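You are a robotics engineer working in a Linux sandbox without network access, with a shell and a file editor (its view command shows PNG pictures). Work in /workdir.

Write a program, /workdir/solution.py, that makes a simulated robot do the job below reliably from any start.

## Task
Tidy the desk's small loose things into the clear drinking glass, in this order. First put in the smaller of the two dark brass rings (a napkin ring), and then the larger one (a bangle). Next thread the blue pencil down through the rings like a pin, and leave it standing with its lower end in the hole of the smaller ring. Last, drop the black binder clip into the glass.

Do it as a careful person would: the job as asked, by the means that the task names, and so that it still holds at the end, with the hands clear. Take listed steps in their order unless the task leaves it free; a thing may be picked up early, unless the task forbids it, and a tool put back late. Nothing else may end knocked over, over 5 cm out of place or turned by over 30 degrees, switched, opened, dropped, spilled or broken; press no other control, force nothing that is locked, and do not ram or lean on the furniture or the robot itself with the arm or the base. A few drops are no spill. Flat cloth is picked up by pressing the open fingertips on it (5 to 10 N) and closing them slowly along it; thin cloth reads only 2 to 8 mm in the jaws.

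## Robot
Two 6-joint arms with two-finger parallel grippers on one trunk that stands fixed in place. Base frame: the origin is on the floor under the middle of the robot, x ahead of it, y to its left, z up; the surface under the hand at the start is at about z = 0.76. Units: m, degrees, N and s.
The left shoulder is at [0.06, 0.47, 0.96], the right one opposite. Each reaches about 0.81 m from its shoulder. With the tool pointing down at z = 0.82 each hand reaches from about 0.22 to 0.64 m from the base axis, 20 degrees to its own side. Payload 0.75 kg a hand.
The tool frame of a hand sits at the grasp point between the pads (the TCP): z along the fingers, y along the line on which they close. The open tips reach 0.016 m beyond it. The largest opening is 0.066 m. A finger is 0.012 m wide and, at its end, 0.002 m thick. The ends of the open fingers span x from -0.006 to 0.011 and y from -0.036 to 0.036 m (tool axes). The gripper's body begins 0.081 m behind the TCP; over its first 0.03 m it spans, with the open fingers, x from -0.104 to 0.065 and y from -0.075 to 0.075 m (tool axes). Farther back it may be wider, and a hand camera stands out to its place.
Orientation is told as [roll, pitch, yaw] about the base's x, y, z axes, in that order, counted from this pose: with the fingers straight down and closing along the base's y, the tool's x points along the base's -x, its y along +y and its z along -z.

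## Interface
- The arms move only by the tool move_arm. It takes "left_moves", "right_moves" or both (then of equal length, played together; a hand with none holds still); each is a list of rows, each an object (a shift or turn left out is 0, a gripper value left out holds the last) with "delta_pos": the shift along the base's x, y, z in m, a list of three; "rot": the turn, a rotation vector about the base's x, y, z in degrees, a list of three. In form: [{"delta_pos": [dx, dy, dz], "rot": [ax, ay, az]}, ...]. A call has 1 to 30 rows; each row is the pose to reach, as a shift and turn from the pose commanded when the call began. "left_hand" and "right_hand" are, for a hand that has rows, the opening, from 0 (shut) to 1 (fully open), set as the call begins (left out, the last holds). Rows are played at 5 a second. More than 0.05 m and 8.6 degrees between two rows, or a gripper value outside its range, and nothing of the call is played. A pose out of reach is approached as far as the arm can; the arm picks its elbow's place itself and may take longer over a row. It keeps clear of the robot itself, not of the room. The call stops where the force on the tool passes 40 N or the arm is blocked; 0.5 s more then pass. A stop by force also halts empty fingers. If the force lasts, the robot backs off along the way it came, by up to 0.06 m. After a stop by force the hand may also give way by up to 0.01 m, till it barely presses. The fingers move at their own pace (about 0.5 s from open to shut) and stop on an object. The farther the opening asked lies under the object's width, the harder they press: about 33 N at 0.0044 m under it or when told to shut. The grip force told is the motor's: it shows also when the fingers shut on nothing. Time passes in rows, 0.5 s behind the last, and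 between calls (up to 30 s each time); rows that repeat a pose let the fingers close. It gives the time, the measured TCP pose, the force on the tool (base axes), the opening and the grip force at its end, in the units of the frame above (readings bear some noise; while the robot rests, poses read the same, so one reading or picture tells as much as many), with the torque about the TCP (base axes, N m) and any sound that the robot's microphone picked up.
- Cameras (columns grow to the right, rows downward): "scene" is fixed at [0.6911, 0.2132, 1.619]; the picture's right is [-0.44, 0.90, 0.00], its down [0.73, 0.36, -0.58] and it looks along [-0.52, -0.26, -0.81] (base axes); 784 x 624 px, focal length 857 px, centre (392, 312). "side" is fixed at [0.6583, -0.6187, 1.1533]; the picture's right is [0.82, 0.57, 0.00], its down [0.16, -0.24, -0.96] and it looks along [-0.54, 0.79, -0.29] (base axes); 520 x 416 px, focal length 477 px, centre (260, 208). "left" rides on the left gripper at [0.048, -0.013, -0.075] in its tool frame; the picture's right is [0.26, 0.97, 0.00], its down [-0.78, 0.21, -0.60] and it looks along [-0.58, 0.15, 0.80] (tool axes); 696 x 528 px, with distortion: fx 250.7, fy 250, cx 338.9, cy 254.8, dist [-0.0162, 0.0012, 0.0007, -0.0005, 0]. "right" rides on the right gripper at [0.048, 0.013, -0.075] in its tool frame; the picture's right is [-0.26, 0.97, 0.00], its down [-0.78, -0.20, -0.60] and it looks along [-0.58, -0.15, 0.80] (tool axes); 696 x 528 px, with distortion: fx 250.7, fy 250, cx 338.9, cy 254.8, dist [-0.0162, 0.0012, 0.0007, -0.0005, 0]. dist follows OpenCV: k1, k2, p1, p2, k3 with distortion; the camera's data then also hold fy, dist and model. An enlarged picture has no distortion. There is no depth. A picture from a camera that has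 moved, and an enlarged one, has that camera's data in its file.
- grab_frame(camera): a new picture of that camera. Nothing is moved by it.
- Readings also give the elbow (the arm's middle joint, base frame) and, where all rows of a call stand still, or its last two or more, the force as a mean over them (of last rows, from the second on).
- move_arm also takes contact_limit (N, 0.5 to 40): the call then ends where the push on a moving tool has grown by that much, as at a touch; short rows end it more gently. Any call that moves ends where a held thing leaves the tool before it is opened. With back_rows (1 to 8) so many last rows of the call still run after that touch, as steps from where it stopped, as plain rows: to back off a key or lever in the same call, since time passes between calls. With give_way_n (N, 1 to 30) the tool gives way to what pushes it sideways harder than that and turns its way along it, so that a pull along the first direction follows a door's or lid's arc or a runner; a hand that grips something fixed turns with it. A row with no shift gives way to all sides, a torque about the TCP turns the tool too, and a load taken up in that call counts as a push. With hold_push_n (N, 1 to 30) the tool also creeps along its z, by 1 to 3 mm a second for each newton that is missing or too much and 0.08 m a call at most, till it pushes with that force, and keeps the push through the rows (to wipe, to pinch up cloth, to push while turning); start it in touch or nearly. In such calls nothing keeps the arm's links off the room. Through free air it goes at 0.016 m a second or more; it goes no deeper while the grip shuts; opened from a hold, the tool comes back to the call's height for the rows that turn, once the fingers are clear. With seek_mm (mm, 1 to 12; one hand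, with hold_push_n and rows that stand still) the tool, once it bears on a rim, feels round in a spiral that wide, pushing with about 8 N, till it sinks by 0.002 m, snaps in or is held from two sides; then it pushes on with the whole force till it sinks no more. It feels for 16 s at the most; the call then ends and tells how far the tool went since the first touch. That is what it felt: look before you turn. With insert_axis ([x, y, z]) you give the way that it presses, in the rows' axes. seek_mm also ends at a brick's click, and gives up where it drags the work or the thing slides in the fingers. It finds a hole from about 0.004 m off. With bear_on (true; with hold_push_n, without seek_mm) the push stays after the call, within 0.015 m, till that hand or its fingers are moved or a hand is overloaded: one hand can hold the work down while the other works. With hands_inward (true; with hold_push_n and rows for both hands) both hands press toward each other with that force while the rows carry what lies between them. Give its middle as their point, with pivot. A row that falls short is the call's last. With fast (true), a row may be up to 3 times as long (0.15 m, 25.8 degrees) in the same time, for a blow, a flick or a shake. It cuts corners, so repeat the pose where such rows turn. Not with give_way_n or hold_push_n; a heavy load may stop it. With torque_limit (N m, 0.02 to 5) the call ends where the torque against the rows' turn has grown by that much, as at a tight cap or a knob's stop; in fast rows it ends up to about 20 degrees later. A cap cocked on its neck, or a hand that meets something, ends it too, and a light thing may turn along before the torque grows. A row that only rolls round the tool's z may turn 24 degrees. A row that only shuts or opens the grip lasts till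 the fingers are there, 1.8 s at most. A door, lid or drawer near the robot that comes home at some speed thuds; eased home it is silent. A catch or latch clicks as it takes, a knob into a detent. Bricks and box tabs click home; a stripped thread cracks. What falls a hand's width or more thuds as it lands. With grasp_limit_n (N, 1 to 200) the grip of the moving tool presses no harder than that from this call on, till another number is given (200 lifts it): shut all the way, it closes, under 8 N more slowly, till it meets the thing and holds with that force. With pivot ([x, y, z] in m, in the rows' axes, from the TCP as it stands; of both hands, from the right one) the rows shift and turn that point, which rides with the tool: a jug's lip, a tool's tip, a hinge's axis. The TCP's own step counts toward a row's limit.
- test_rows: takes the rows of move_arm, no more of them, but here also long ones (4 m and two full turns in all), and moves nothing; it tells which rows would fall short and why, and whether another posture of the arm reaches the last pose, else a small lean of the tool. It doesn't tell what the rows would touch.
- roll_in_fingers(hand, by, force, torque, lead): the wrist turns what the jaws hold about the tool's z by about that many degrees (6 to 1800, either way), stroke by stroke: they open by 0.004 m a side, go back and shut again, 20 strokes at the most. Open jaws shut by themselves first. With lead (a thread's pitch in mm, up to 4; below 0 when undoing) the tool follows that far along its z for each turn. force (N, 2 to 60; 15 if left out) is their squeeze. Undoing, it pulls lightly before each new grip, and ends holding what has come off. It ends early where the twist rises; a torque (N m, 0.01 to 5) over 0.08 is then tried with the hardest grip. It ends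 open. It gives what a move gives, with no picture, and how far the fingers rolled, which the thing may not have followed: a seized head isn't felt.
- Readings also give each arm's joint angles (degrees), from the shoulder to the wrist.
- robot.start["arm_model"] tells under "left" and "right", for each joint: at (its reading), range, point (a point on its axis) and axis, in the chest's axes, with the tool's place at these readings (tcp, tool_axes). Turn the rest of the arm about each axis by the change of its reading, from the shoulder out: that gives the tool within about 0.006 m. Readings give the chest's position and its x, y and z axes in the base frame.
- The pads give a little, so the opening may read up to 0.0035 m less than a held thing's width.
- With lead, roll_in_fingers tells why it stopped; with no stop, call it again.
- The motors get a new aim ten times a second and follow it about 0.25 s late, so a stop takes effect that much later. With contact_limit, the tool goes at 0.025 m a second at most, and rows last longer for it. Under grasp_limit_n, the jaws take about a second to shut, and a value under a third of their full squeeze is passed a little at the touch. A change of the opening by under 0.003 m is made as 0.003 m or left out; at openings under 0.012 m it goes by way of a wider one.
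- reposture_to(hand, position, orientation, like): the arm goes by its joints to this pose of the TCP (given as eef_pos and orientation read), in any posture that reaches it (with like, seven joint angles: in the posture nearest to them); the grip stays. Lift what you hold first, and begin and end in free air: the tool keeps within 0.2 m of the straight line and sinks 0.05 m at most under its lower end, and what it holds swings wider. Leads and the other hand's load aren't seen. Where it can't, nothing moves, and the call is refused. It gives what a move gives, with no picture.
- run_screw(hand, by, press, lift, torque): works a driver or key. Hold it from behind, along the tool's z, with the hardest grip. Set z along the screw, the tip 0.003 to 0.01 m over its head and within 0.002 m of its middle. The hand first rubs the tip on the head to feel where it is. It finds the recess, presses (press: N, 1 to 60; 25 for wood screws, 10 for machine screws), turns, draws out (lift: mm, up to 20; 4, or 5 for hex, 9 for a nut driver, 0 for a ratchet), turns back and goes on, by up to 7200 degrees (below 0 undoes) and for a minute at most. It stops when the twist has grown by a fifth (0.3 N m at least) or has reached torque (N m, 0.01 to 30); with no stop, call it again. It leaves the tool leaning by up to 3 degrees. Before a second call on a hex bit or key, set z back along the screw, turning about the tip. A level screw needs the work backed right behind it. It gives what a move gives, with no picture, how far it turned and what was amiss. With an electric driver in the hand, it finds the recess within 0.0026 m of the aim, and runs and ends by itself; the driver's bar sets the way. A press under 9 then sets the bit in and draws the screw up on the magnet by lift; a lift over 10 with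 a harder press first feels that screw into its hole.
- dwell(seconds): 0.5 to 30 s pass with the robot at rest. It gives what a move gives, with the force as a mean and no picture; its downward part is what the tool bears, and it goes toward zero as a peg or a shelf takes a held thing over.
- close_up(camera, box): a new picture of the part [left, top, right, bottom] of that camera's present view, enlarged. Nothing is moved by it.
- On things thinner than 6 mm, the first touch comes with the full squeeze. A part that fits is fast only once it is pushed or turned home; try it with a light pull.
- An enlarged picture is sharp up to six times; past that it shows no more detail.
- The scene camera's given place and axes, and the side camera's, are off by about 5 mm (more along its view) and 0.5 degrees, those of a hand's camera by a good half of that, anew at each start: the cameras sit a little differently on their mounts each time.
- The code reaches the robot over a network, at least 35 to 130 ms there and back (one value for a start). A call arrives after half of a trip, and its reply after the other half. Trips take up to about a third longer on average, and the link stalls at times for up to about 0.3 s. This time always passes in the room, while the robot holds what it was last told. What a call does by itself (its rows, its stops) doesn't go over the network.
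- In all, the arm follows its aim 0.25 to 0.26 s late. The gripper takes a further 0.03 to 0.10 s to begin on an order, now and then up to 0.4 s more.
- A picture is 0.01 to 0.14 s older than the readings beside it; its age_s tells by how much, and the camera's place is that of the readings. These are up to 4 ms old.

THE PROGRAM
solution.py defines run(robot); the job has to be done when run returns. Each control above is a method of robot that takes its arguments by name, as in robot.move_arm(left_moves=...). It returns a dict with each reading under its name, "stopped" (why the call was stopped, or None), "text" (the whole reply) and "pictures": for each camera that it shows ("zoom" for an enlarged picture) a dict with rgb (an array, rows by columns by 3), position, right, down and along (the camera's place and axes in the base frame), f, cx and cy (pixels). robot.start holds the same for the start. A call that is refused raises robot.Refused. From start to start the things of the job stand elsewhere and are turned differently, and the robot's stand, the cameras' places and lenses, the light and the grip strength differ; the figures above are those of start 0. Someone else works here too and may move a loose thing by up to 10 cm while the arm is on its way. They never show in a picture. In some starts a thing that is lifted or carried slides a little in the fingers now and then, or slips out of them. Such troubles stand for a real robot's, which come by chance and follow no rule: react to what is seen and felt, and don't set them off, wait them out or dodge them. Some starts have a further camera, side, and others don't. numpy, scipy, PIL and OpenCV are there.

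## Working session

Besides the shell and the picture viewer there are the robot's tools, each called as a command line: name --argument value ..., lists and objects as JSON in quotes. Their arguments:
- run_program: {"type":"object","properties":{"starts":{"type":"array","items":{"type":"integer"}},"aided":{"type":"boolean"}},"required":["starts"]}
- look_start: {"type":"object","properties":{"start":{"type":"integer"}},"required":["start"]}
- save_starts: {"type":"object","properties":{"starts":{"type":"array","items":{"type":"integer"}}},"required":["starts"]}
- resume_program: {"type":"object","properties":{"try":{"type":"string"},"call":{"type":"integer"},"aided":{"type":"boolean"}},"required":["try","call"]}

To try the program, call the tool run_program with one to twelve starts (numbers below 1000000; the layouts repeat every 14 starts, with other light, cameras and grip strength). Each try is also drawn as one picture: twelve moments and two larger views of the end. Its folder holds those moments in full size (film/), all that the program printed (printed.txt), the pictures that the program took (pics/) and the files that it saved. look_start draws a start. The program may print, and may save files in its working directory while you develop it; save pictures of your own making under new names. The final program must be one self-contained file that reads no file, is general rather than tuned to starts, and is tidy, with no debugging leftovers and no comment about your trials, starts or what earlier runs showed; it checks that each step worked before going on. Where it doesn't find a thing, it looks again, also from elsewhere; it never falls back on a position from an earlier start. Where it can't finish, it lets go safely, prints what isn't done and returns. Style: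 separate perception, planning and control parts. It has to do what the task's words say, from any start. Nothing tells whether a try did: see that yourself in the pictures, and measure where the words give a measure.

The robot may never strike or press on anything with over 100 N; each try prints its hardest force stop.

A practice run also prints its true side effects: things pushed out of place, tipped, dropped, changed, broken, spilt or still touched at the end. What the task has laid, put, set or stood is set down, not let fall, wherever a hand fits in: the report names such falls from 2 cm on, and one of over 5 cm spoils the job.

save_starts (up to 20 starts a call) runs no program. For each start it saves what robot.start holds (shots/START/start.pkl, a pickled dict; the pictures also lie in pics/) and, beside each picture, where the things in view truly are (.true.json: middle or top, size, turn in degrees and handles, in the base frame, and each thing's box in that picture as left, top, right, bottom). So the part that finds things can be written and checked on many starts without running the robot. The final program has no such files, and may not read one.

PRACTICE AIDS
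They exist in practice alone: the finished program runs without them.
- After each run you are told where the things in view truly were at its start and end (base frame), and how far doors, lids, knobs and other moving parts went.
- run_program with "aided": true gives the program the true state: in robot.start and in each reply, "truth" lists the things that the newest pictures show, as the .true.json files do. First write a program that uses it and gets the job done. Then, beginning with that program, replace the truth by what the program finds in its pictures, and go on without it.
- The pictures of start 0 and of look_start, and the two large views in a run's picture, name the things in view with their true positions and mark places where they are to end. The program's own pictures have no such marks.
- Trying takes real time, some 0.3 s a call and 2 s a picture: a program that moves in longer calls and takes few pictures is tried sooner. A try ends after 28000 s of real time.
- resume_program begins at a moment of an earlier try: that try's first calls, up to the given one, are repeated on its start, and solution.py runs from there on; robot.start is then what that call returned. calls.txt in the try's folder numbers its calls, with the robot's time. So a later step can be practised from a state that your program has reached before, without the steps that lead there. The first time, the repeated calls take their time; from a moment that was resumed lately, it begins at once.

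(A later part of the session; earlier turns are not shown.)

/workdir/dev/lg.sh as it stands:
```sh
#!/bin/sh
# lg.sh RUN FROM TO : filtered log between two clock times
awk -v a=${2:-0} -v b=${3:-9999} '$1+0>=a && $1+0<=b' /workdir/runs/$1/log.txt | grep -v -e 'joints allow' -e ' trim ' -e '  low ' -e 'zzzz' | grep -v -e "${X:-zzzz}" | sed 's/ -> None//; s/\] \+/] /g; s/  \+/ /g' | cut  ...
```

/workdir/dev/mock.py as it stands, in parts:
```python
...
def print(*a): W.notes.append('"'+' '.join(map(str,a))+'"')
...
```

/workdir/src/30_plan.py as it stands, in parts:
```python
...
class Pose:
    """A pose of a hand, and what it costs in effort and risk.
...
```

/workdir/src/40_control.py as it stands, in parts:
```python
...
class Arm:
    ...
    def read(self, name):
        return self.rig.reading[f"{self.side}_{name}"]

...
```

View /workdir/runs/025_start32/film.png

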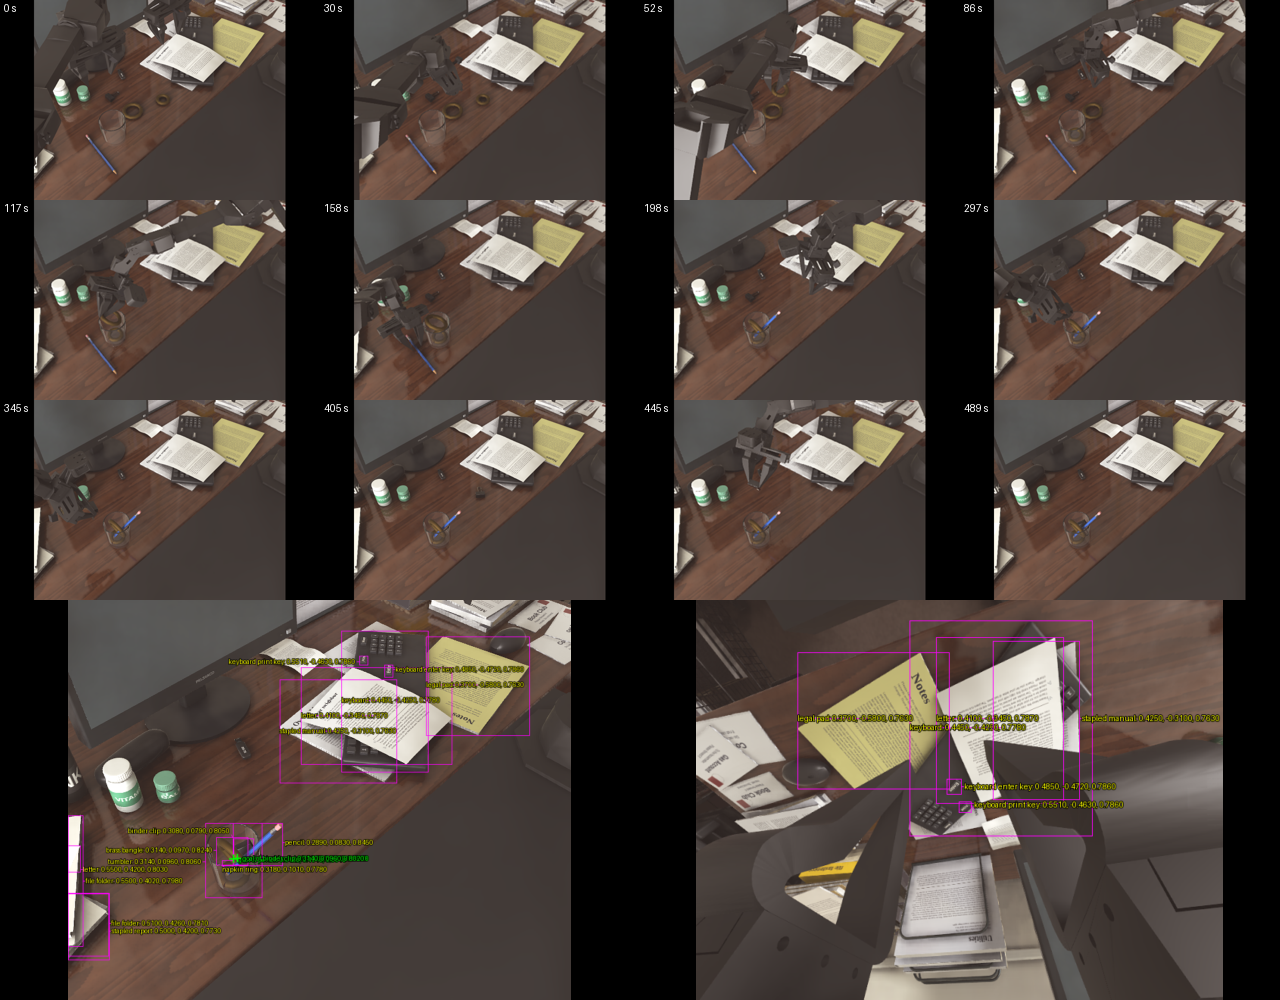

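```bash
cd /workdir && X='pic\|TEXT' W=165 sh dev/lg.sh 025_start27 295 362 | grep -v -e pencil_line -e 'glass_moved' ; echo; X='pic\|TEXT' W=165 sh dev/lg.sh 025_start28 112 146 | grep -v -e pencil_line -e 'glass_moved'; for r in runs/02[2-5]_*; do echo $r $(awk '/inspect \[bangle\]/{print last; exit} /TRUE brass/{last=$0}' $r/log.txt 2>/dev/null | sed 's/.*bangle//'); done | grep '\[' | awk '{printf "%s:%s%s ", substr($1,6,3) "/" substr($1,15), $4, $6}'
```

```text
 295.0 travel [left [0.3 0.42 1.06] yaw 0 p 0] | [0.3014 0.4217 1.0617] gap 0.0496 F [12. -4. 5.]
 295.0 TRUE binder clip [0.42, 0.108, 0.768] 177.0 0
 295.0 glance [] 
 304.9 travel [left [0.42 0.1996 0.8625] yaw 90 p -38 0.0500] | [0.4182 0.1993 0.8613] gap 0.0496 F [ 5. -0. 6.]
 304.9 thing [left binder clip] -> <binder [0.4221 0.1269 0.766 ] [-0.05 -1. 0. ] s0.68> 
 306.6 thing [left binder clip] -> <binder [0.4213 0.1253 0.766 ] [-0.03 -1. 0. ] s0.60> 
 316.3 feel [] -> True | [0.4227 0.1369 0.7748] gap 0.0503 F [ 4. -1. 0.]
 320.0 grip [0.0000] | [0.4212 0.1371 0.777 ] gap 0.0308 F [-5. 2. -0.]
 321.3 take [Pick(left G(binder p-38 r180 b0.001 l0) yaw -270 c5.5 relay None)] | [0.4226 0.1384 0.8066] gap 0.0310 F [ 12. -7. -10.]
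 321.3 release [left G(binder p-38 r180 b0.001 l0)] -> Pose([0.3486 0.0217 0.874 ] yaw 10 p 62 c4.1) 
 331.9 travel [left [0.3083 0.014 0.9595] yaw 10 p 38 None] | [0.3076 0.0162 0.96 ] gap 0.0308 F [ 1. -5. 6.]
 331.9 TRUE binder clip [0.317, 0.022, 0.929] 101.0 82
 331.9 glass [left <binder [0.3142 0.0174 0.9461] [-0.24 -0.04 -0.97] s0.00>] -> <glass [0.3594 0.0195 0.8423] [0. 0. 1.] s0.51> 
 333.4 TRUE binder clip [0.34, 0.023, 0.903] 102.0 82
 333.4 glass [left <binder [0.3364 0.018 0.9195] [-0.24 -0.03 -0.97] s0.00>] -> <glass [0.3556 0.0197 0.8499] [0. 0. 1.] s0.51> 
 338.6 TRUE binder clip [0.362, 0.025, 0.896] 102.0 107
 338.6 glass [left <binder [0.3524 0.02 0.9093] [ 0.17 0.04 -0.98] s0.00>] -> <glass [0.3557 0.0209 0.8491] [0. 0. 1.] s0.65> 
 338.6 hover [left functools.partial(<bound method _wrap.<locals>.w of <<run_pa] -> Pose([0.3412 0.0188 0.8761] yaw 10 p 62 c4.1) | [0.3407 0.0179 0.9192] gap 0.0308
 348.4 grip [0.0390] | [0.3415 0.0184 0.8795] gap 0.0388 F [ 1. -4. -8.]
 351.6 put_in [] 
 351.6 bring [binder clip] 
 357.4 travel [left [0.3 0.42 1.06] yaw 0 p 0] | [0.3006 0.4224 1.0633] gap 0.0388 F [12. -3. 5.]
 357.4 TRUE napkin ring [0.364, 0.02, 0.778] -27.0 0
 357.4 TRUE tumbler [0.366, 0.026, 0.806] 100.0 0
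 357.4 TRUE brass bangle [0.367, 0.026, 0.828] 73.0 38
 357.4 TRUE pencil [0.343, 0.045, 0.847] -61.0 112
 357.4 TRUE binder clip [0.376, 0.031, 0.793] 99.0 121
 357.4 glance [] 
 357.4 viewpoint [left []] -> Pose([0.456 0.1042 0.9259] yaw 225 p 16 c1.2) 

 113.9 grip [0.0000] | [ 0.2766 -0.1449 0.7794] gap 0.0123 F [-0. -0. -0.]
 115.1 take [Pick(right G(bangle p0 r90 b0.029 l0) yaw 0 c0.1 relay None)] | [ 0.2762 -0.145 0.8077] gap 0.0123 F [ -1. -2. -10.]
 115.1 release [right G(bangle p0 r90 b0.029 l0)] -> Pose([0.4126 0.0134 0.8705] yaw 100 p -0 c0.1) 
 121.2 travel [right [0.3256 0.0179 0.9505] yaw 100 p -0 None] | [0.3248 0.022 0.9514] gap 0.0123 F [ -6. -19. -3.]
 121.2 TRUE brass bangle [0.313, 0.014, 0.924] -135.0 33
 121.2 glass [right <bangle [0.3076 0.0166 0.9259] [-0.55 -0.1 0.83] s0.00>] -> <glass [0.4008 0.0062 0.8454] [0. 0. 1.] s0.58> 
 122.4 TRUE brass bangle [0.339, 0.011, 0.896] -134.0 33
 122.4 glass [right <bangle [0.3345 0.0143 0.8994] [-0.55 -0.1 0.83] s0.00>] -> <glass [0.3893 0.0045 0.8554] [0. 0. 1.] s0.59> 
 126.4 TRUE brass bangle [0.394, 0.002, 0.883] -134.0 33
 126.4 glass [right <bangle [0.3898 0.005 0.8858] [-0.55 -0.1 0.83] s0.00>] -> <glass [0.3894 0.0053 0.8525] [0. 0. 1.] s0.75> 
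 126.4 hover [right functools.partial(<bound method _wrap.<locals>.w of <<run_pa] -> Pose([0.4064 0.0108 0.876 ] yaw 100 p -0 c0.1) | [0.4069 0.0106 0.9113] gap 0.01
 134.5 grip [0.0260] | [0.4075 0.007 0.874 ] gap 0.0262 F [ -6. -11. 0.]
 137.7 put_in [] 
 137.7 bring [bangle] 
 137.7 viewpoint [right []] -> Pose([0.3443 0.0004 0.9599] yaw 345 p 24 c0.1) 
 143.6 travel [right [0.3443 0.0004 0.9599] yaw 345 p 24 0.0660] | [0.3439 0.0015 0.9597] gap 0.0660 F [-10. -22. -4.]
 143.6 TRUE napkin ring [0.391, -0.002, 0.778] -91.0 0
 143.6 TRUE tumbler [0.392, -0.001, 0.806] 66.0 0
 143.6 TRUE brass bangle [0.394, 0.0, 0.836] -137.0 54
 143.6 align 0.61 shift [ 4.4 -3.4 0.4] tilt [ 0.3 0.4 -0. ] grain 0.35
 143.6 align 0.47 shift [-1.2 -6.3 0.3] tilt [1.3 3.1 0. ] grain 0.48
 143.6 two_views [right [napkin ring] 0.1000] -> [view view] | [0.3439 0.0015 0.9597] gap 0.0660 F [-10. -22. -4.]
 143.6 fit_ring [<bangle [0.3894 0.0053 0.851 ] [0. 0. 1.] s0.00> [[0] [0] arr(11,)] arr(17,)] -> <bangle [0.3914 0.0073 0.837 ] [-0.78 -0.27 0.56] s0.62> 
 143.6 inspect [bangle] 
024/21:0.845]37 024/22:0.836]34 024/23:0.835]35 024/24:0.848]36 024/25:0.835]47 024/26:0.849]27 025/27:0.847]34 025/28:0.836]54 025/29:0.832]58 025/30:0.834]43 025/31:0.835]33 025/32:0.85]31 025/33:0.835]58 025/34:0.834]34 025/35:0.835]35 025/36:0.834]33 025/37:0.835]43 025/38:0.849]33 
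```

```bash
cd /workdir && cat > dev/t20.py <<'EOF'
"""bangle: true release height against outcome"""
import re, sys, glob, numpy as np
def nums(s): return [float(x) for x in re.findall(r'-?\d+\.?\d*', s)]
for r in sorted(sum([glob.glob(f'/workdir/runs/{p}*') for p in sys.argv[1:]], [])):
    try: L = open(r + '/log.txt').read().split('\n')
    except Exception: continue
    ban = gl = hov = rel = None; outs = []; state = 0
    for l in L:
        if 'TRUE brass' in l:
            ban = nums(l.split('bangle')[1])
            if state == 2: outs.append(ban)
        if 'TRUE tumbler' in l: gl = nums(l.split('tumbler')[1])
        if state == 0 and ' hover ' in l and '|' in l and ban and ban[2] > 0.86:
            hov = nums(l.split('|')[1])[:3]; b0 = ban; g0 = gl; state = 1; goal = nums(l.split('Pose(')[1].split('|')[0])
        elif state == 1 and ' grip [' in l:
            v = nums(l.split('|')[1]); rel = v[:3]; F = v[4:7]; state = 2
    if rel and outs:
        c = np.array(b0[:3]) + np.subtract(rel, hov); aim = np.array(b0[:3]) + np.subtract(goal[:3], hov)
        print(r[14:], 'aim', (1000 * (aim - [g0[0], g0[1], 0.852])).round(0), 'rel', (1000 * (c - [g0[0], g0[1], 0.852])).round(0), 'tilt', b0[4], 'yaw', goal[3], 'Fz', F[2], 'dyaw', round((outs[0][3] - g0[3]) % 90), '->', [(round(1000 * (o[2] - .852)), round(o[4])) for o in (outs[0], outs[-1])])
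EOF
python dev/t20.py 021 022 023 024 025; cat src/00_base.py | sed -n 1,110p
```

```text
024_start21 aim [ 1. -3. -7.] rel [ 1. -3. -5.] tilt 36.0 yaw 100.0 Fz 2.0 dyaw 70 -> [(-7, 37), (-7, 31)]
024_start22 aim [  0.  -1. -11.] rel [  1.  -1. -12.] tilt 34.0 yaw 44.0 Fz 6.0 dyaw 27 -> [(-16, 34), (-17, 26)]
024_start23 aim [ 1.  2. -5.] rel [ 5. -0. -8.] tilt 35.0 yaw 180.0 Fz 4.0 dyaw 6 -> [(-17, 35), (-18, 29)]
024_start24 aim [ 1.  2. -4.] rel [ 1.  1. -3.] tilt 35.0 yaw 170.0 Fz 1.0 dyaw 17 -> [(-4, 36), (-15, 18)]
024_start25 aim [ 3.  4. -3.] rel [ 4.  4. -5.] tilt 37.0 yaw 180.0 Fz 5.0 dyaw 30 -> [(-17, 47), (-18, 30)]
024_start26 aim [-1.  1. -4.] rel [-3. -1. -7.] tilt 34.0 yaw 350.0 Fz 2.0 dyaw 88 -> [(-3, 27), (-21, 40)]
025_start27 aim [ 2. -0. -5.] rel [ 4. -1. -7.] tilt 34.0 yaw 120.0 Fz 5.0 dyaw 52 -> [(-5, 34), (-24, 38)]
025_start28 aim [ 3. -3. -4.] rel [ 4. -7. -6.] tilt 33.0 yaw 100.0 Fz 0.0 dyaw 67 -> [(-16, 54), (-18, 27)]
025_start29 aim [-1. -1. -4.] rel [-4. -2. -5.] tilt 33.0 yaw 280.0 Fz 2.0 dyaw 59 -> [(-20, 58), (-20, 58)]
025_start30 aim [-1. -1. -4.] rel [-0. -3. -8.] tilt 35.0 yaw 100.0 Fz 3.0 dyaw 33 -> [(-18, 43), (-18, 42)]
025_start31 aim [-1.  2. -4.] rel [-0.  2. -4.] tilt 33.0 yaw 110.0 Fz 5.0 dyaw 49 -> [(-17, 33), (-18, 33)]
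025_start32 aim [-1.  0. -3.] rel [-2.  1. -5.] tilt 34.0 yaw 160.0 Fz 4.0 dyaw 64 -> [(-2, 31), (-28, 77)]
025_start33 aim [ 3. -1. -7.] rel [ 3.  0. -8.] tilt 39.0 yaw 100.0 Fz -1.0 dyaw 36 -> [(-17, 58), (-18, 48)]
025_start34 aim [ 3. -2. -4.] rel [ 2. -2. -5.] tilt 33.0 yaw 130.0 Fz 1.0 dyaw 55 -> [(-18, 34), (-18, 33)]
025_start35 aim [ 0. -1. -5.] rel [ 0. -1. -5.] tilt 36.0 yaw 100.0 Fz 0.0 dyaw 44 -> [(-17, 35), (-17, 35)]
025_start36 aim [ 0.  1. -5.] rel [-1.  1. -8.] tilt 33.0 yaw 250.0 Fz 4.0 dyaw 50 -> [(-18, 33), (-18, 33)]
025_start37 aim [ 1.  3. -7.] rel [ 1.  2. -9.] tilt 34.0 yaw 190.0 Fz 5.0 dyaw 30 -> [(-17, 43), (-18, 29)]
025_start38 aim [-1.  0. -2.] rel [-1.  1. -2.] tilt 33.0 yaw 110.0 Fz -1.0 dyaw 24 -> [(-3, 33), (-28, 86)]
"""Put two brass rings, a pencil and a binder clip into a drinking glass.

The parts of this file: geometry, perception, planning, control, and the job itself.
Lengths are in metres and angles in degrees, in the robot's base frame.
"""
import copy
from dataclasses import dataclass, field, replace
from functools import partial

import cv2
import numpy as np
from scipy import ndimage
from scipy.optimize import least_squares
from scipy.spatial import cKDTree
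from scipy.spatial.transform import Rotation

# ======================================================================================
# Geometry
# ======================================================================================

UP = np.array([0.0, 0.0, 1.0])
LEVEL = np.array([1.0, 1.0, 0.0])
TOOL_DOWN = np.diag([-1.0, 1.0, -1.0])
DESK_Z = 0.76

FULL_GAP = 0.066
TIP = np.array([0.0025, 0.0, 0.016])

RING, BANGLE, PENCIL, CLIP, GLASS = "napkin ring", "bangle", "pencil", "binder clip", "glass"
RADIUS = {RING: 0.0196, BANGLE: 0.0294, GLASS: 0.0387}
TUBE = 0.006
RIM_Z = DESK_Z + 0.092
FLOOR_Z = DESK_Z + 0.012
PENCIL_LENGTH = 0.172
PENCIL_BLUE = (0.016, 0.150)
REST_Z = {RING: DESK_Z + TUBE, BANGLE: DESK_Z + TUBE, PENCIL: DESK_Z + 0.004, CLIP: DESK_Z + 0.006,
          GLASS: RIM_Z - 0.001}


def unit(v):
    v = np.asarray(v, float)
    return v / np.maximum(np.linalg.norm(v, axis=-1, keepdims=True), 1e-12)


def norm(v):
    return float(np.linalg.norm(v))


def turn(rotvec):
    """The rotation matrix of a rotation vector."""
    return Rotation.from_rotvec(np.asarray(rotvec, float), degrees=True).as_matrix()


def turn_between(first, second):
    """The rotation vector that takes one orientation to another."""
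    return Rotation.from_matrix(second @ first.T).as_rotvec(degrees=True)


def heading(azimuth):
    """The level unit vector of an azimuth."""
    a = np.radians(azimuth)
    return np.stack([np.cos(a), np.sin(a), np.zeros_like(a)], axis=-1)


def azimuth_of(v):
    return float(np.degrees(np.arctan2(v[1], v[0])))


def angle_between(a, b):
    return float(np.degrees(np.arccos(np.clip(unit(a) @ unit(b), -1, 1))))


def at_height(point, z):
    return point * LEVEL + np.multiply.outer(z, UP)


def aimed(axes, way, wanted):
    """Tool axes, turned as little as need be for a direction in them to lie along a direction in the room."""
    now = axes @ way
    angle = np.degrees(np.arccos(np.clip(now @ wanted, -1, 1)))
    return turn(unit(np.cross(now, wanted)) * angle[..., None]) @ axes


def axis_turn(axis, angle):
    """Rotation matrices about a base axis (0, 1 or 2), for one angle or an array of them."""
    a = np.radians(np.asarray(angle, float))
    i, j = (axis + 1) % 3, (axis + 2) % 3
    m = np.zeros(a.shape + (3, 3))
    m[..., axis, axis] = 1
    m[..., i, i] = m[..., j, j] = np.cos(a)
    m[..., j, i] = np.sin(a)
    m[..., i, j] = -np.sin(a)
    return m


def tool_axes(yaw, pitch):
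    """The tool's axes with its camera facing an azimuth, and its fingers raised that way from straight down."""
    return axis_turn(2, yaw) @ axis_turn(1, -np.asarray(pitch, float)) @ TOOL_DOWN


def finger_edge(back, gap, x_side, y_side, outer=True):
    """Points on one long edge of a finger, so far back from its tip, in tool axes."""
    wide = 0.005 + 0.26 * np.minimum(back, 0.07)
    thick = 0.0035 + (0.33 if x_side else 0.44) * np.minimum(back, 0.055) if outer else 0.06 * back
    return np.stack([TIP[0] + x_side * wide, y_side * (gap / 2 + thick), TIP[2] - back], axis=-1)


def circle(radius, count):
    return radius * heading(np.arange(count) * 360.0 / count)
```

```bash
cd /workdir && cat src/25_room.py; cat src/40_control.py
```

```text
# ======================================================================================
# Perception: the cameras together, and the room
# ======================================================================================

WORK_CENTRE, WORK_HALF = np.array([0.44, 0.03, DESK_Z]), (0.25, 0.36)
SURE = {RING: 0.5, BANGLE: 0.5, GLASS: 0.42, PENCIL: 0.45, CLIP: 0.47}
IN_GLASS = {RING: 0.38, BANGLE: 0.33, PENCIL: 0.3, CLIP: 0.3}


@dataclass
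class Shot:
    """A picture as the robot gives it; for a hand's camera, with that hand's readings."""
    camera: str
    view: View
    pos: np.ndarray
    axes: np.ndarray = None
    gap: float = None


def agreed(sightings):
    """Of the sightings of one kind of thing, those about the place that most of them name."""
    def about(thing):
        return [(shot, other) for shot, other in sightings if norm((other.point - thing.point)[:2]) < 0.05]

    return max((about(thing) for _, thing in sightings), key=lambda group: sum(t.score ** 3 for _, t in group), default=[])


def register(sightings, hands):
    """The turn and shift of each camera, and the places of the things, that bring all sightings into agreement."""
    cameras = sorted({shot.camera for shot, _ in sightings})
    kinds = sorted({thing.kind for _, thing in sightings})
    doubts = np.array([[3.5] * 3 + [0.004] * 3 if camera in hands else [0.5] * 3 + [0.007] * 3 for camera in cameras])
    rough = np.array([np.mean([t.point[:2] for _, t in sightings if t.kind == kind], axis=0) for kind in kinds])

    def unpack(x):
        errors = x[:doubts.size].reshape(doubts.shape) * doubts
        places = rough + 0.01 * x[doubts.size:].reshape(rough.shape)
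        return ({camera: (turn(error[:3]), error[3:]) for camera, error in zip(cameras, errors)},
                {kind: np.append(place, REST_Z[kind]) for kind, place in zip(kinds, places)})

    def misfit(x):
        errors, places = unpack(x)
        rows = [x[:doubts.size]]
        for shot, thing in sightings:
            spin, shift = errors[shot.camera]
            miss = (places[thing.kind] - shift - shot.pos) @ spin + shot.pos - thing.point
            ray = thing.point - shot.view.position
            along = miss @ unit(ray)
            sideways = 0.002 if thing.kind in RADIUS else 0.004
            rows.append(np.r_[(miss - along * unit(ray)) / sideways,
                              along / (0.002 + 0.02 * norm(ray)) * (thing.kind in RADIUS)])
        return np.concatenate(rows)

    return unpack(least_squares(misfit, np.zeros(doubts.size + rough.size), loss="soft_l1").x)


class Eyes:
    """Takes pictures, and knows how far each camera lies off its given place."""

    def __init__(self, rig):
        self.rig = rig
        pictures = {camera: rig.reading["pictures"][camera] for camera in ("scene", *rig.arms)}
        self.gains = {camera: white_balance(picture["rgb"]) for camera, picture in pictures.items()}
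        self.mounts = {side: np.zeros(3) for side in rig.arms}
        self.errors = {camera: (np.eye(3), np.zeros(3)) for camera in pictures}
        self.first = [self.wrap(camera, picture) for camera, picture in pictures.items()]

    def wrap(self, camera, picture):
        view = View(picture, self.gains[camera])
        arm = self.rig.arms.get(camera)
        return Shot(camera, view, *arm.told_pose, arm.gap) if arm else Shot(camera, view, view.position)

    def shoot(self, camera):
        return self.wrap(camera, self.rig.robot.grab_frame(camera=camera)["pictures"][camera])

    def mounted(self, shot):
        """A shot with a hand's camera put where it truly sits on the hand."""
        if shot.camera not in self.mounts:
            return shot
        view = shot.view.moved(shot.axes @ self.mounts[shot.camera])
        hide_fingers(view, shot.pos, shot.axes, shot.gap)
        return replace(shot, view=view)

    def corrected(self, shot):
        spin, shift = self.errors[shot.camera]
        return self.mounted(shot).view.moved(shift, spin, shot.pos)

    def sight(self, camera, gap=FULL_GAP, load=None):
        """What a camera takes in; for a hand's, in tool axes and past the fingers and their load."""
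        shot = next(shot for shot in self.first if shot.camera == camera)
        if camera not in self.mounts:
            return self.corrected(shot)
        view = self.mounted(replace(shot, gap=gap)).view.moved(-shot.pos, shot.axes.T, shot.pos)
        if load:
            hide_thing(view, load)
        return view

    def look(self, camera, points=None):
        """A new view; if some points are given, it is enlarged so as just to show them."""
        if points is None:
            return self.corrected(self.shoot(camera))
        arm, sight = self.rig.arms.get(camera), self.sight(camera)
        pixels = sight.project((points - arm.pos) @ arm.axes if arm else points)
        size = np.array(sight.clear.shape[::-1])
        box = np.r_[np.clip(pixels.min(axis=0), 0, size - 80), np.clip(pixels.max(axis=0), 80, size)]
        reply = self.rig.robot.close_up(camera=camera, box=box.astype(int).tolist())
        return self.corrected(self.wrap(camera, reply["pictures"]["zoom"]))

    def calibrate(self, shots):
        """Find the cameras' errors from pictures that were taken with the fingers open."""
        for side in self.mounts:
            self.mounts[side] = fit_mount([shot for shot in shots if shot.camera == side])
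        shots = [self.mounted(shot) for shot in shots]
        sightings = []
        for kind in SURE:
            sightings += agreed([(shot, thing) for shot in shots
                                 for thing in find_things(shot.view, kind, WORK_CENTRE, WORK_HALF)[:1]
                                 if thing.score > SURE[kind] + (0.1 if kind == PENCIL else 0.03)])
        if not sightings:
            return {}
        errors, places = register(sightings, self.mounts)
        self.errors.update(errors)
        for side, arm in self.rig.arms.items():
            arm.kin.skew, arm.kin.offset = self.errors[side]
        best = {thing.kind: (shot, thing) for shot, thing in sorted(sightings, key=lambda pair: pair[1].score)}
        return {kind: replace(thing, point=places[kind], way=UP if kind in RADIUS else
                              heading(azimuth_of(self.errors[shot.camera][0] @ thing.way)))
                for kind, (shot, thing) in best.items()}


def on_plane(view, point, z):
    """Where the line of sight through a point meets a level plane."""
    ray = point - view.position
    return view.position + ray * (z - view.position[2]) / ray[2]


def spot(view, kind, centre=WORK_CENTRE, half=WORK_HALF, least=0.75, way=None, demand=1.0):
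    """The thing of some kind that a view shows at rest on the desk, or None.

    A weaker match will do for one that points the way it is known to.
    """
    for thing in find_things(view, kind, centre, half, least)[:1]:
        familiar = kind not in RADIUS and way is not None and angle_between(thing.way, way) < 15
        if thing.score > SURE[kind] * (0.6 if familiar else demand):
            near = norm(thing.point - view.position) < 0.25
            return thing if near else replace(thing, point=on_plane(view, thing.point, REST_Z[kind]))
    return None


def from_corner(out, over):
    """The distance to a block, from how far out of its side and how far over its top a point is."""
    return np.where((out > 0) & (over > 0), np.hypot(out, over), np.maximum(out, over))


class Room:
    """The things, and the clutter that the hands have to keep clear of.

    The desk is trusted to reach no nearer to the robot than the nearest thing on it.
    """

    CELL = 0.008
    LOW, HIGH = np.array([0.19, -0.5, DESK_Z + 0.004]), np.array([0.8, 0.55, DESK_Z + 0.27])
    PAPER_TOP, CLUTTER_TOP, BACK = DESK_Z + 0.05, DESK_Z + 0.135, 0.65
    STAND_FRONT, STAND_TOP = 0.18, 0.832

    def __init__(self, views, things):
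        self.things = things
        self.inside = set()
        depths = np.concatenate([thing.spine()[0][:, 0] for thing in things.values()])
        self.front, self.back = depths.min(), depths.max() + 0.12
        ticks = [np.arange(low, high, self.CELL) for low, high in zip(self.LOW, self.HIGH)]
        cells = grid(*ticks).reshape(*map(len, ticks), 3)
        filled = (cells[..., 2] < self.CLUTTER_TOP) | (cells[..., 0] > self.BACK)
        pale, shown = 0, 0
        for view in views:
            wood, paper = self.surfaces(view)
            filled &= lookup(wood, view.project(cells)) < 0.5
            pale = pale + lookup(paper, view.project(cells[:, :, 2]))
            shown = shown + view.shows(cells[:, :, 2])
        paper = ndimage.binary_opening(pale > 0.4 * shown + 0.1, np.ones((8, 8)))
        filled &= ~(ndimage.binary_dilation(paper, iterations=5)[..., None] & (cells[..., 2] > self.PAPER_TOP))
        filled = np.logical_and.accumulate(filled, axis=2)
        filled &= ndimage.binary_opening(filled[..., 0], np.ones((2, 2)))[..., None]
        self.distance = self.CELL * (ndimage.distance_transform_edt(~filled) - ndimage.distance_transform_edt(filled))

    def surfaces(self, view):
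        """Which pixels of a view show bare wood or one of the things, and which show paper."""
        red, green, blue = np.moveaxis(np.log(blur(view.rgb, 1.0) + 4), -1, 0)
        redness, light = red - blue, (red + green + blue) / 3
        sample = (view.clear > 0) & (redness > 0.15)
        if sample.sum() < 500:
            return 0 * view.clear, 0 * view.clear
        wood = (red - green > max(0.3 * np.median((red - green)[sample]), 0.07)).astype(np.float32)
        paper = (light > np.median(light[sample]) + 0.5) * (1 - wood)
        for thing in self.things.values():
            centres, radius = thing.spine()
            if thing.kind == GLASS:
                centres = np.vstack([centres, centres - [0, 0, RIM_Z - DESK_Z]])
            balls = centres[:, None] + (radius + 0.006) * np.vstack([circle(1.0, 8), UP])
            cv2.fillConvexPoly(wood, cv2.convexHull(view.project(balls.reshape(-1, 3)).astype(np.int32)), 1)
        return cv2.erode(wood * view.clear, np.ones((3, 3))), paper * view.clear

    def from_clutter(self, points, skip=None):
        """The distance to where clutter may be and to the things on the desk; it is negative inside."""
        inside = np.clip(points, self.LOW, self.HIGH - self.CELL)
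        index = np.round((inside - self.LOW) / self.CELL).astype(int)
        distance = self.distance[index[..., 0], index[..., 1], index[..., 2]] + np.linalg.norm(points - inside, axis=-1)
        loose = [thing for kind, thing in self.things.items() if kind not in self.inside | {GLASS, skip}]
        return np.min([distance - self.CELL, self.back - points[..., 0]] + [t.distance(points) for t in loose], axis=0)

    def from_glass(self, points, hollow=False, skip=None):
        """The distance to the glass with all that is in it; to its wall and each thing, if it is taken as hollow.

        What lies under the pencil counts as filled, since a hand could not rise from there.
        """
        out = np.linalg.norm((points - self.things[GLASS].point)[..., :2], axis=-1) - 0.038
        over = points[..., 2] - RIM_Z
        if hollow:
            distance = np.hypot(out - 0.055 * np.minimum(over, 0), np.maximum(over, 0)) - 0.002
        else:
            distance = from_corner(out, over) - 0.002
        if BANGLE in self.inside - {skip}:
            distance = np.minimum(distance, self.things[BANGLE].distance(points))
        if PENCIL in self.inside - {skip}:
            tip, up = self.things[PENCIL].point, -self.things[PENCIL].way
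            along = np.clip((points - tip) @ (up * LEVEL) / max(up @ (up * LEVEL), 1e-4), 0, PENCIL_LENGTH)
            raised = at_height(points, np.maximum(points[..., 2], tip[2] + along * up[2]))
            distance = np.minimum(distance, self.things[PENCIL].distance(raised))
        return distance

    def from_sweep(self, points):
        """The distance to all the space into which the pencil may lean, unless it is known to lie on the desk."""
        if PENCIL in self.things and PENCIL not in self.inside:
            return self.from_glass(points)
        out = np.linalg.norm((points - self.things[GLASS].point)[..., :2], axis=-1) - 0.07
        return from_corner(out, points[..., 2] - FLOOR_Z - PENCIL_LENGTH)

    def from_stand(self, points):
        return from_corner(points[..., 0] - self.STAND_FRONT, points[..., 2] - self.STAND_TOP)

    def relief(self):
        """The heights at which something that falls into the glass is stopped, for a narrow and a wide margin.

        It is a map of 1 mm cells, with the glass's axis in the middle.
        """
        steps = np.arange(-60, 61) * 0.001
        places = grid(steps, steps).reshape(len(steps), len(steps), 2)
        layers = []
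        for margin in (0.0005, 0.003):
            top = np.where(np.linalg.norm(places, axis=-1) > 0.035 - margin, RIM_Z + margin, FLOOR_Z + 2 * TUBE)
            for kind in self.inside - {RING}:
                centres, radius = self.things[kind].spine()
                centres = np.vstack([centres, centres[:1]]) if kind in RADIUS else centres
                for centre in np.linspace(centres[:-1], centres[1:], 5).reshape(-1, 3):
                    bulge = (radius + margin) ** 2 - ((places + (self.things[GLASS].point - centre)[:2]) ** 2).sum(-1)
                    top = np.where(bulge > 0, np.maximum(top, centre[2] + np.sqrt(np.abs(bulge))), top)
            layers.append(top)
        return np.stack(layers, axis=-1).astype(np.float32)

    def follow_glass(self, glass):
        """Take a new place of the glass, with all that is in it; gives how far that is from the old one."""
        shift = (glass.point - self.things[GLASS].point) * LEVEL
        for kind in self.inside | {GLASS}:
            self.things[kind] = replace(self.things[kind], point=self.things[kind].point + shift)
        return norm(shift)

# ======================================================================================
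# Control
# ======================================================================================


class Trouble(Exception):
    """A step did not work out."""


class Arm:
    """Moves one arm, and makes up for the play that friction leaves in its joints."""

    PLAY = np.array([0.11, 1.0, 0.3, 0.11, 0.11, 0.12])
    ROWS_PER_CALL = 30
    BEARING = 11.5

    def __init__(self, rig, side):
        self.rig, self.side = rig, side
        start = rig.reading
        self.kin = Kinematics(start["arm_model"][side], start["chest position"])
        self.forget_command()

    def forget_command(self):
        self.command = self.q
        self.slack = np.zeros(6)

    def read(self, name):
        return self.rig.reading[f"{self.side}_{name}"]

    @property
    def q(self):
        return self.kin.from_reading(self.read("joint angles"))

    @property
    def told_pose(self):
        axes = Rotation.from_euler("xyz", self.read("orientation"), degrees=True).as_matrix() @ TOOL_DOWN
        return np.array(self.read("eef_pos")), axes

    @property
    def pos(self):
        return self.kin.corrected(*self.told_pose)[0]

    @property
    def axes(self):
        return self.kin.corrected(*self.told_pose)[1]

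    @property
    def gap(self):
        return self.read("finger_gap")

    @property
    def droop(self):
        """How far the joints lag behind their command, beyond what friction accounts for."""
        return self.command - self.q - self.slack * self.play(self.q)

    def on_own_side(self, place):
        """A place that is given for the left arm, mirrored for the right one."""
        return np.array(place) * [1, np.sign(self.kin.shoulder[1]), 1]

    def play(self, q):
        """Half the width of each joint's dead band; the shoulder's grows with its load."""
        reach = norm((self.kin.chain(q)[1] - self.kin.shoulder)[:2])
        return self.PLAY + np.array([0, 0.9 * max(reach - 0.35, 0), 0, 0, 0, 0])

    def send(self, rows, gap=None):
        options = {f"{self.side}_moves": [{"delta_pos": shift.tolist(), "rot": spin.tolist()} for shift, spin in rows]}
        if gap is not None:
            options[f"{self.side}_hand"] = float(np.clip(gap / FULL_GAP, 0, 1))
        try:
            self.rig.reading = self.rig.robot.move_arm(**options)
        except self.rig.robot.Refused as refusal:
            raise Trouble(f"a move was refused: {refusal}") from refusal
        if self.rig.reading["stopped"]:
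            self.forget_command()
            raise Trouble(f"a move was stopped: {self.rig.reading['stopped']}")

    def drive(self, aims, gap=None):
        """Command a list of joint angles, in rows that are short enough."""
        commands = [self.command]
        for aim in aims:
            pos, axes = self.kin.chain([commands[-1], aim])[2:]
            parts = 1 + int(max(norm(pos[1] - pos[0]) / 0.047, norm(turn_between(*axes)) / 8.2))
            commands.extend(np.linspace(commands[-1], aim, parts + 1)[1:])
        for first in range(0, len(commands) - 1, self.ROWS_PER_CALL):
            part = commands[first:first + self.ROWS_PER_CALL + 1]
            pos, axes = self.kin.chain(part)[2:]
            self.send([(p - pos[0], turn_between(axes[0], a)) for p, a in zip(pos[1:], axes[1:])], gap)
            self.command = part[-1]
            if norm(self.told_pose[0] - pos[-1]) > 0.06:
                self.forget_command()
                raise Trouble("the arm fell short")

    def follow(self, path, gap=None):
        """Go through a list of joint angles; a joint that reverses is first taken across its dead band."""
        before, droop, aims = self.q, self.droop, []
        for q in path:
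            self.slack = np.clip(self.slack + (q - before) / 0.1, -1, 1)
            aims.append(q + droop + self.slack * self.play(q))
            before = q
        self.drive(aims, gap)

    def line(self, pos, axes=None, step=0.02, gap=None):
        """Move the TCP along a straight line."""
        q = self.q
        from_pos, from_axes = self.kin.pose(q)
        shift = pos - self.pos
        spin = np.zeros(3) if axes is None else turn_between(self.axes, axes)
        count = int(max(norm(shift) / step, norm(spin) / 5)) + 1
        share = np.linspace(0, 1, count + 1)[1:, None]
        self.follow(self.kin.joints(from_pos + share * shift, turn(share * spin) @ from_axes), gap)

    def trim(self, pos, within=0.0008, tries=3):
        """Take out a small error of position with the joints that have little play."""
        for _ in range(tries):
            error = pos - self.pos
            if not within < norm(error) < 0.02:
                return
            q = self.q
            shift, spin = self.kin.jacobian(q)
            with_shoulder = norm(error) > 0.005
            reluctance = np.diag([0.1, 0.1 if with_shoulder else 10, 0.1, 0.2, 0.1, 0.1])
            system = np.vstack([1000 * shift, (2.0 if with_shoulder else 0.3) * spin, reluctance])
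            change = np.linalg.lstsq(system, np.r_[1000 * error, np.zeros(9)], rcond=None)[0]
            self.follow([q + change])

    def feel(self, places, step=0.004):
        """Go down through some places in short steps; tells whether the hand came to bear on something first.

        If so it stops pressing: each joint is told to stay where it is, with the droop that it has in free air.
        """
        droop = self.droop
        for place in places:
            for _ in range(int(norm(place - self.pos) / step) + 3):
                before, left = self.pos, norm(place - self.pos)
                if left < 0.002:
                    break
                self.line(before + min(step / left, 1) * (place - before))
                if norm(place - self.pos) > left - step / 2 and self.read("wrist_force")[2] > self.BEARING:
                    self.slack = np.zeros(6)
                    self.drive([self.q + droop])
                    return True
        return False

    def rise(self, height):
        self.line(self.kin.within_reach(self.pos + height * UP, self.axes), step=0.012)

    def grip(self, gap):
        self.send([(np.zeros(3), np.zeros(3))] * 2, gap)


class Rig:
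    """The robot, its newest readings and its two arms."""

    def __init__(self, robot):
        self.robot = robot
        self.reading = robot.start
        self.arms = {side: Arm(self, side) for side in ("left", "right")}

    def other(self, arm):
        return next(other for other in self.arms.values() if other is not arm)
```

```bash
cd /workdir && for s in 29 30 33; do echo == $s; grep -e 'TRUE brass' -e ' pushing' -e push_down -e 'fit_ring \[<bangle' -e 'feel' -e 'low' -e 'bring' runs/025_start$s/log.txt | awk '/bring \[bangle/{p=1} /bring \[pencil/{p=0} p' | sed 's/ -> None//; s/\] \+/] /g; s/  \+/ /g; s/\[<bangle.*\] -> /-> /; s/lag.*//' | grep -v -e 'low \[.* 0\.7[0-9]*\s*\]' | awk '/push_down/{n++} n<2' | cut -c1-130 | head -32; done
```

```text
== 29
 130.3 bring [bangle] 
 130.3 TEXT ["left joints allow a turn about the tool's z of: [260.0, -80.0]"]
 134.8 TEXT ["left joints allow a turn about the tool's z of: [280.0, -60.0]"]
 136.1 TRUE brass bangle [0.33, 0.035, 0.832] -49.0 58
 136.1 fit_ring -> <bangle [0.332 0.036 0.833] [-0.82 -0.14 0.55] s0.39> 
 136.1 TEXT ["left joints allow a turn about the tool's z of: [210.0, -130.0]"]
 140.3 TEXT ["left joints allow a turn about the tool's z of: [190.0, -160.0]"]
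 141.6 pushing [left bangle] -> Pose([0.3507 0.0383 0.8591] yaw 190 p -12 c1.4) 
 141.6 pushing [right bangle] -> Pose([0.3507 0.0383 0.8591] yaw 190 p -12 c1.9) 
 141.6 pushing [left bangle] -> Pose([0.3507 0.0383 0.8591] yaw 190 p -12 c1.4) 
 141.6 TEXT ["left joints allow a turn about the tool's z of: [90.0, -250.0]"]
 148.3 TEXT ["left joints allow a turn about the tool's z of: [90.0, -260.0]"]
 149.0 TEXT ["left joints allow a turn about the tool's z of: [70.0, -270.0]"]
 154.0 low [0.3271 0.0357 0.8813] F [ 1. -3. 6.] 
 154.8 low [0.3271 0.0358 0.8797] F [ 1. -3. 5.] 
 155.7 low [0.3269 0.0367 0.8792] F [-7. 14. -0.] 
 156.4 low [0.3274 0.0358 0.8806] F [-9. 17. 0.] 
 157.2 low [0.3305 0.0363 0.8798] F [-8. 15. 1.] 
 158.0 low [0.3338 0.0374 0.8782] F [-8. 16. 2.] 
 158.9 low [0.3357 0.0366 0.8782] F [-10. 16. 3.] 
 159.8 low [0.3388 0.0357 0.8787] F [-5. 6. 9.] 
 160.5 low [0.3411 0.036 0.8789] F [ 4. -13. 15.] 
 161.3 low [0.3397 0.0351 0.8789] F [ 3. -7. 1.] 
 161.3 feel [arr(4, 3)] -> True | [0.3397 0.0351 0.8789] gap 0.0000 F [ 3. -7. 1.]
 164.8 push_down [bangle] 
 164.8 TEXT ["left joints allow a turn about the tool's z of: [230.0, -110.0]"]
 171.5 TEXT ["left joints allow a turn about the tool's z of: [260.0, -80.0]"]
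 173.3 TEXT ["left joints allow a turn about the tool's z of: [280.0, -60.0]"]
 174.7 fit_ring -> <bangle [0.3305 0.0374 0.833 ] [-0.82 -0.13 0.56] s0.41> 
 174.7 TEXT ["left joints allow a turn about the tool's z of: [210.0, -130.0]"]
 179.2 TEXT ["left joints allow a turn about the tool's z of: [190.0, -160.0]"]
 180.7 pushing [left bangle] -> Pose([0.3492 0.0393 0.8591] yaw 190 p -12 c1.4) 
== 30
 119.0 bring [bangle] 
 119.0 TEXT ["right joints allow a turn about the tool's z of: [110.0, -230.0]"]
 122.9 TEXT ["right joints allow a turn about the tool's z of: [90.0, -250.0]"]
 124.2 TRUE brass bangle [0.419, 0.05, 0.834] 123.0 43
 124.2 fit_ring -> <bangle [0.4126 0.0557 0.8358] [-0.58 -0.24 0.78] s0.48> 
 124.2 TEXT ["right joints allow a turn about the tool's z of: [150.0, -200.0]"]
 129.2 TEXT ["right joints allow a turn about the tool's z of: [160.0, -180.0]"]
 130.5 pushing [left bangle] -> Pose([0.4305 0.0623 0.8619] yaw 200 p -12 c1.3) 
 130.5 pushing [right bangle] -> Pose([0.4286 0.0615 0.861 ] yaw 200 p -20 c8.8) 
 130.5 pushing [left bangle] -> Pose([0.4305 0.0623 0.8619] yaw 200 p -12 c1.3) 
 130.5 TEXT ["left joints allow a turn about the tool's z of: [80.0, -260.0]"]
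 136.9 TEXT ["left joints allow a turn about the tool's z of: [70.0, -270.0]"]
 139.5 TEXT ["left joints allow a turn about the tool's z of: [60.0, -280.0]"]
 141.4 low [0.4218 0.0608 0.8892] F [-8. 11. 1.] 
 142.2 low [0.4228 0.0596 0.8898] F [-17. 20. -3.] 
 142.9 low [0.4227 0.0594 0.8898] F [-2. 3. 1.] 
 142.9 TEXT ["left joints allow a turn about the tool's z of: [70.0, -280.0]"]
 144.0 low [0.4199 0.0589 0.8822] F [ 5. -4. 7.] 
 144.7 low [0.4205 0.0591 0.8784] F [ 4. -6. 6.] 
 144.7 TEXT ["left joints allow a turn about the tool's z of: [60.0, -280.0]"]
 145.5 low [0.4215 0.0593 0.8771] F [-16. 20. -2.] 
 146.2 low [0.4213 0.0597 0.8773] F [-13. 16. -3.] 
 146.9 low [0.4241 0.0599 0.8797] F [-18. 21. -3.] 
 147.7 low [0.4272 0.0597 0.879 ] F [ 4. -6. 6.] 
 148.4 low [0.4262 0.0624 0.8753] F [ 17. -23. -1.] 
 149.2 low [0.4285 0.0633 0.8749] F [-16. 19. -0.] 
 149.9 low [0.4302 0.0624 0.8751] F [-15. 18. 3.] 
 150.7 low [0.4321 0.0621 0.8753] F [ 3. -4. 12.] 
 151.4 low [0.4322 0.0624 0.8754] F [ 11. -12. 0.] 
 151.4 feel [arr(4, 3)] -> True | [0.4322 0.0624 0.8754] gap 0.0000 F [ 11. -12. 0.]
 153.1 TEXT ["left joints allow a turn about the tool's z of: [70.0, -270.0]"]
 154.7 push_down [bangle] 
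== 33
 118.7 bring [bangle] 
 118.7 TEXT ["right joints allow a turn about the tool's z of: [190.0, -160.0]"]
 120.8 TEXT ["right joints allow a turn about the tool's z of: [180.0, -160.0]"]
 122.2 TRUE brass bangle [0.433, 0.0, 0.835] -54.0 58
 122.2 fit_ring -> <bangle [0.427 0.0104 0.837 ] [-0.87 -0.03 0.49] s0.55> 
 122.2 TEXT ["right joints allow a turn about the tool's z of: [170.0, -180.0]"]
 126.4 TEXT ["right joints allow a turn about the tool's z of: [160.0, -180.0]"]
 127.7 pushing [left bangle] -> Pose([0.4424 0.009 0.8622] yaw 180 p -20 c2.6) 
 127.7 pushing [right bangle] -> Pose([0.4424 0.009 0.8622] yaw 180 p -20 c3.2) 
 127.7 pushing [left bangle] -> Pose([0.4424 0.009 0.8622] yaw 180 p -20 c2.6) 
 127.7 TEXT ["left joints allow a turn about the tool's z of: [80.0, -260.0]"]
 134.4 TEXT ["left joints allow a turn about the tool's z of: [70.0, -270.0]"]
 135.7 TEXT ["left joints allow a turn about the tool's z of: [60.0, -290.0]"]
 138.3 TEXT ["left joints allow a turn about the tool's z of: [50.0, -290.0]"]
 139.6 low [0.4244 0.0056 0.8887] F [-15. 21. -2.] 
 140.4 low [0.4262 0.0051 0.8892] F [-15. 22. -2.] 
 141.2 low [0.426 0.0059 0.8888] F [-8. 12. -1.] 
 142.1 low [0.4251 0.0046 0.8845] F [ 3. -4. 6.] 
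 142.8 low [0.4239 0.0036 0.8822] F [ 2. -4. 6.] 
 143.6 low [0.4234 0.0036 0.8781] F [-10. 15. 2.] 
 144.4 low [0.4266 0.0036 0.8836] F [-15. 23. -2.] 
 145.2 low [0.4303 0.0037 0.8827] F [-16. 23. -2.] 
 145.9 low [0.4335 0.0039 0.8813] F [-15. 21. -1.] 
 146.7 low [0.4362 0.004 0.8796] F [-16. 22. -2.] 
 147.5 low [0.4381 0.0027 0.8798] F [-16. 22. 1.] 
 148.3 low [0.4411 0.0036 0.8757] F [ 11. -18. 11.] 
 149.0 low [0.4431 0.003 0.876 ] F [-18. 23. 2.] 
 149.8 low [0.4458 0.0029 0.876 ] F [ 0. -3. 11.] 
 150.6 low [0.4454 0.0034 0.8759] F [ 12. -21. 9.] 
 151.4 low [0.4462 0.0034 0.8758] F [ 6. -12. 10.] 
 152.2 low [0.4476 0.0034 0.8756] F [ 6. -11. 17.] 
 153.1 low [0.4478 0.0035 0.8783] F [-10. 15. -4.] 
```

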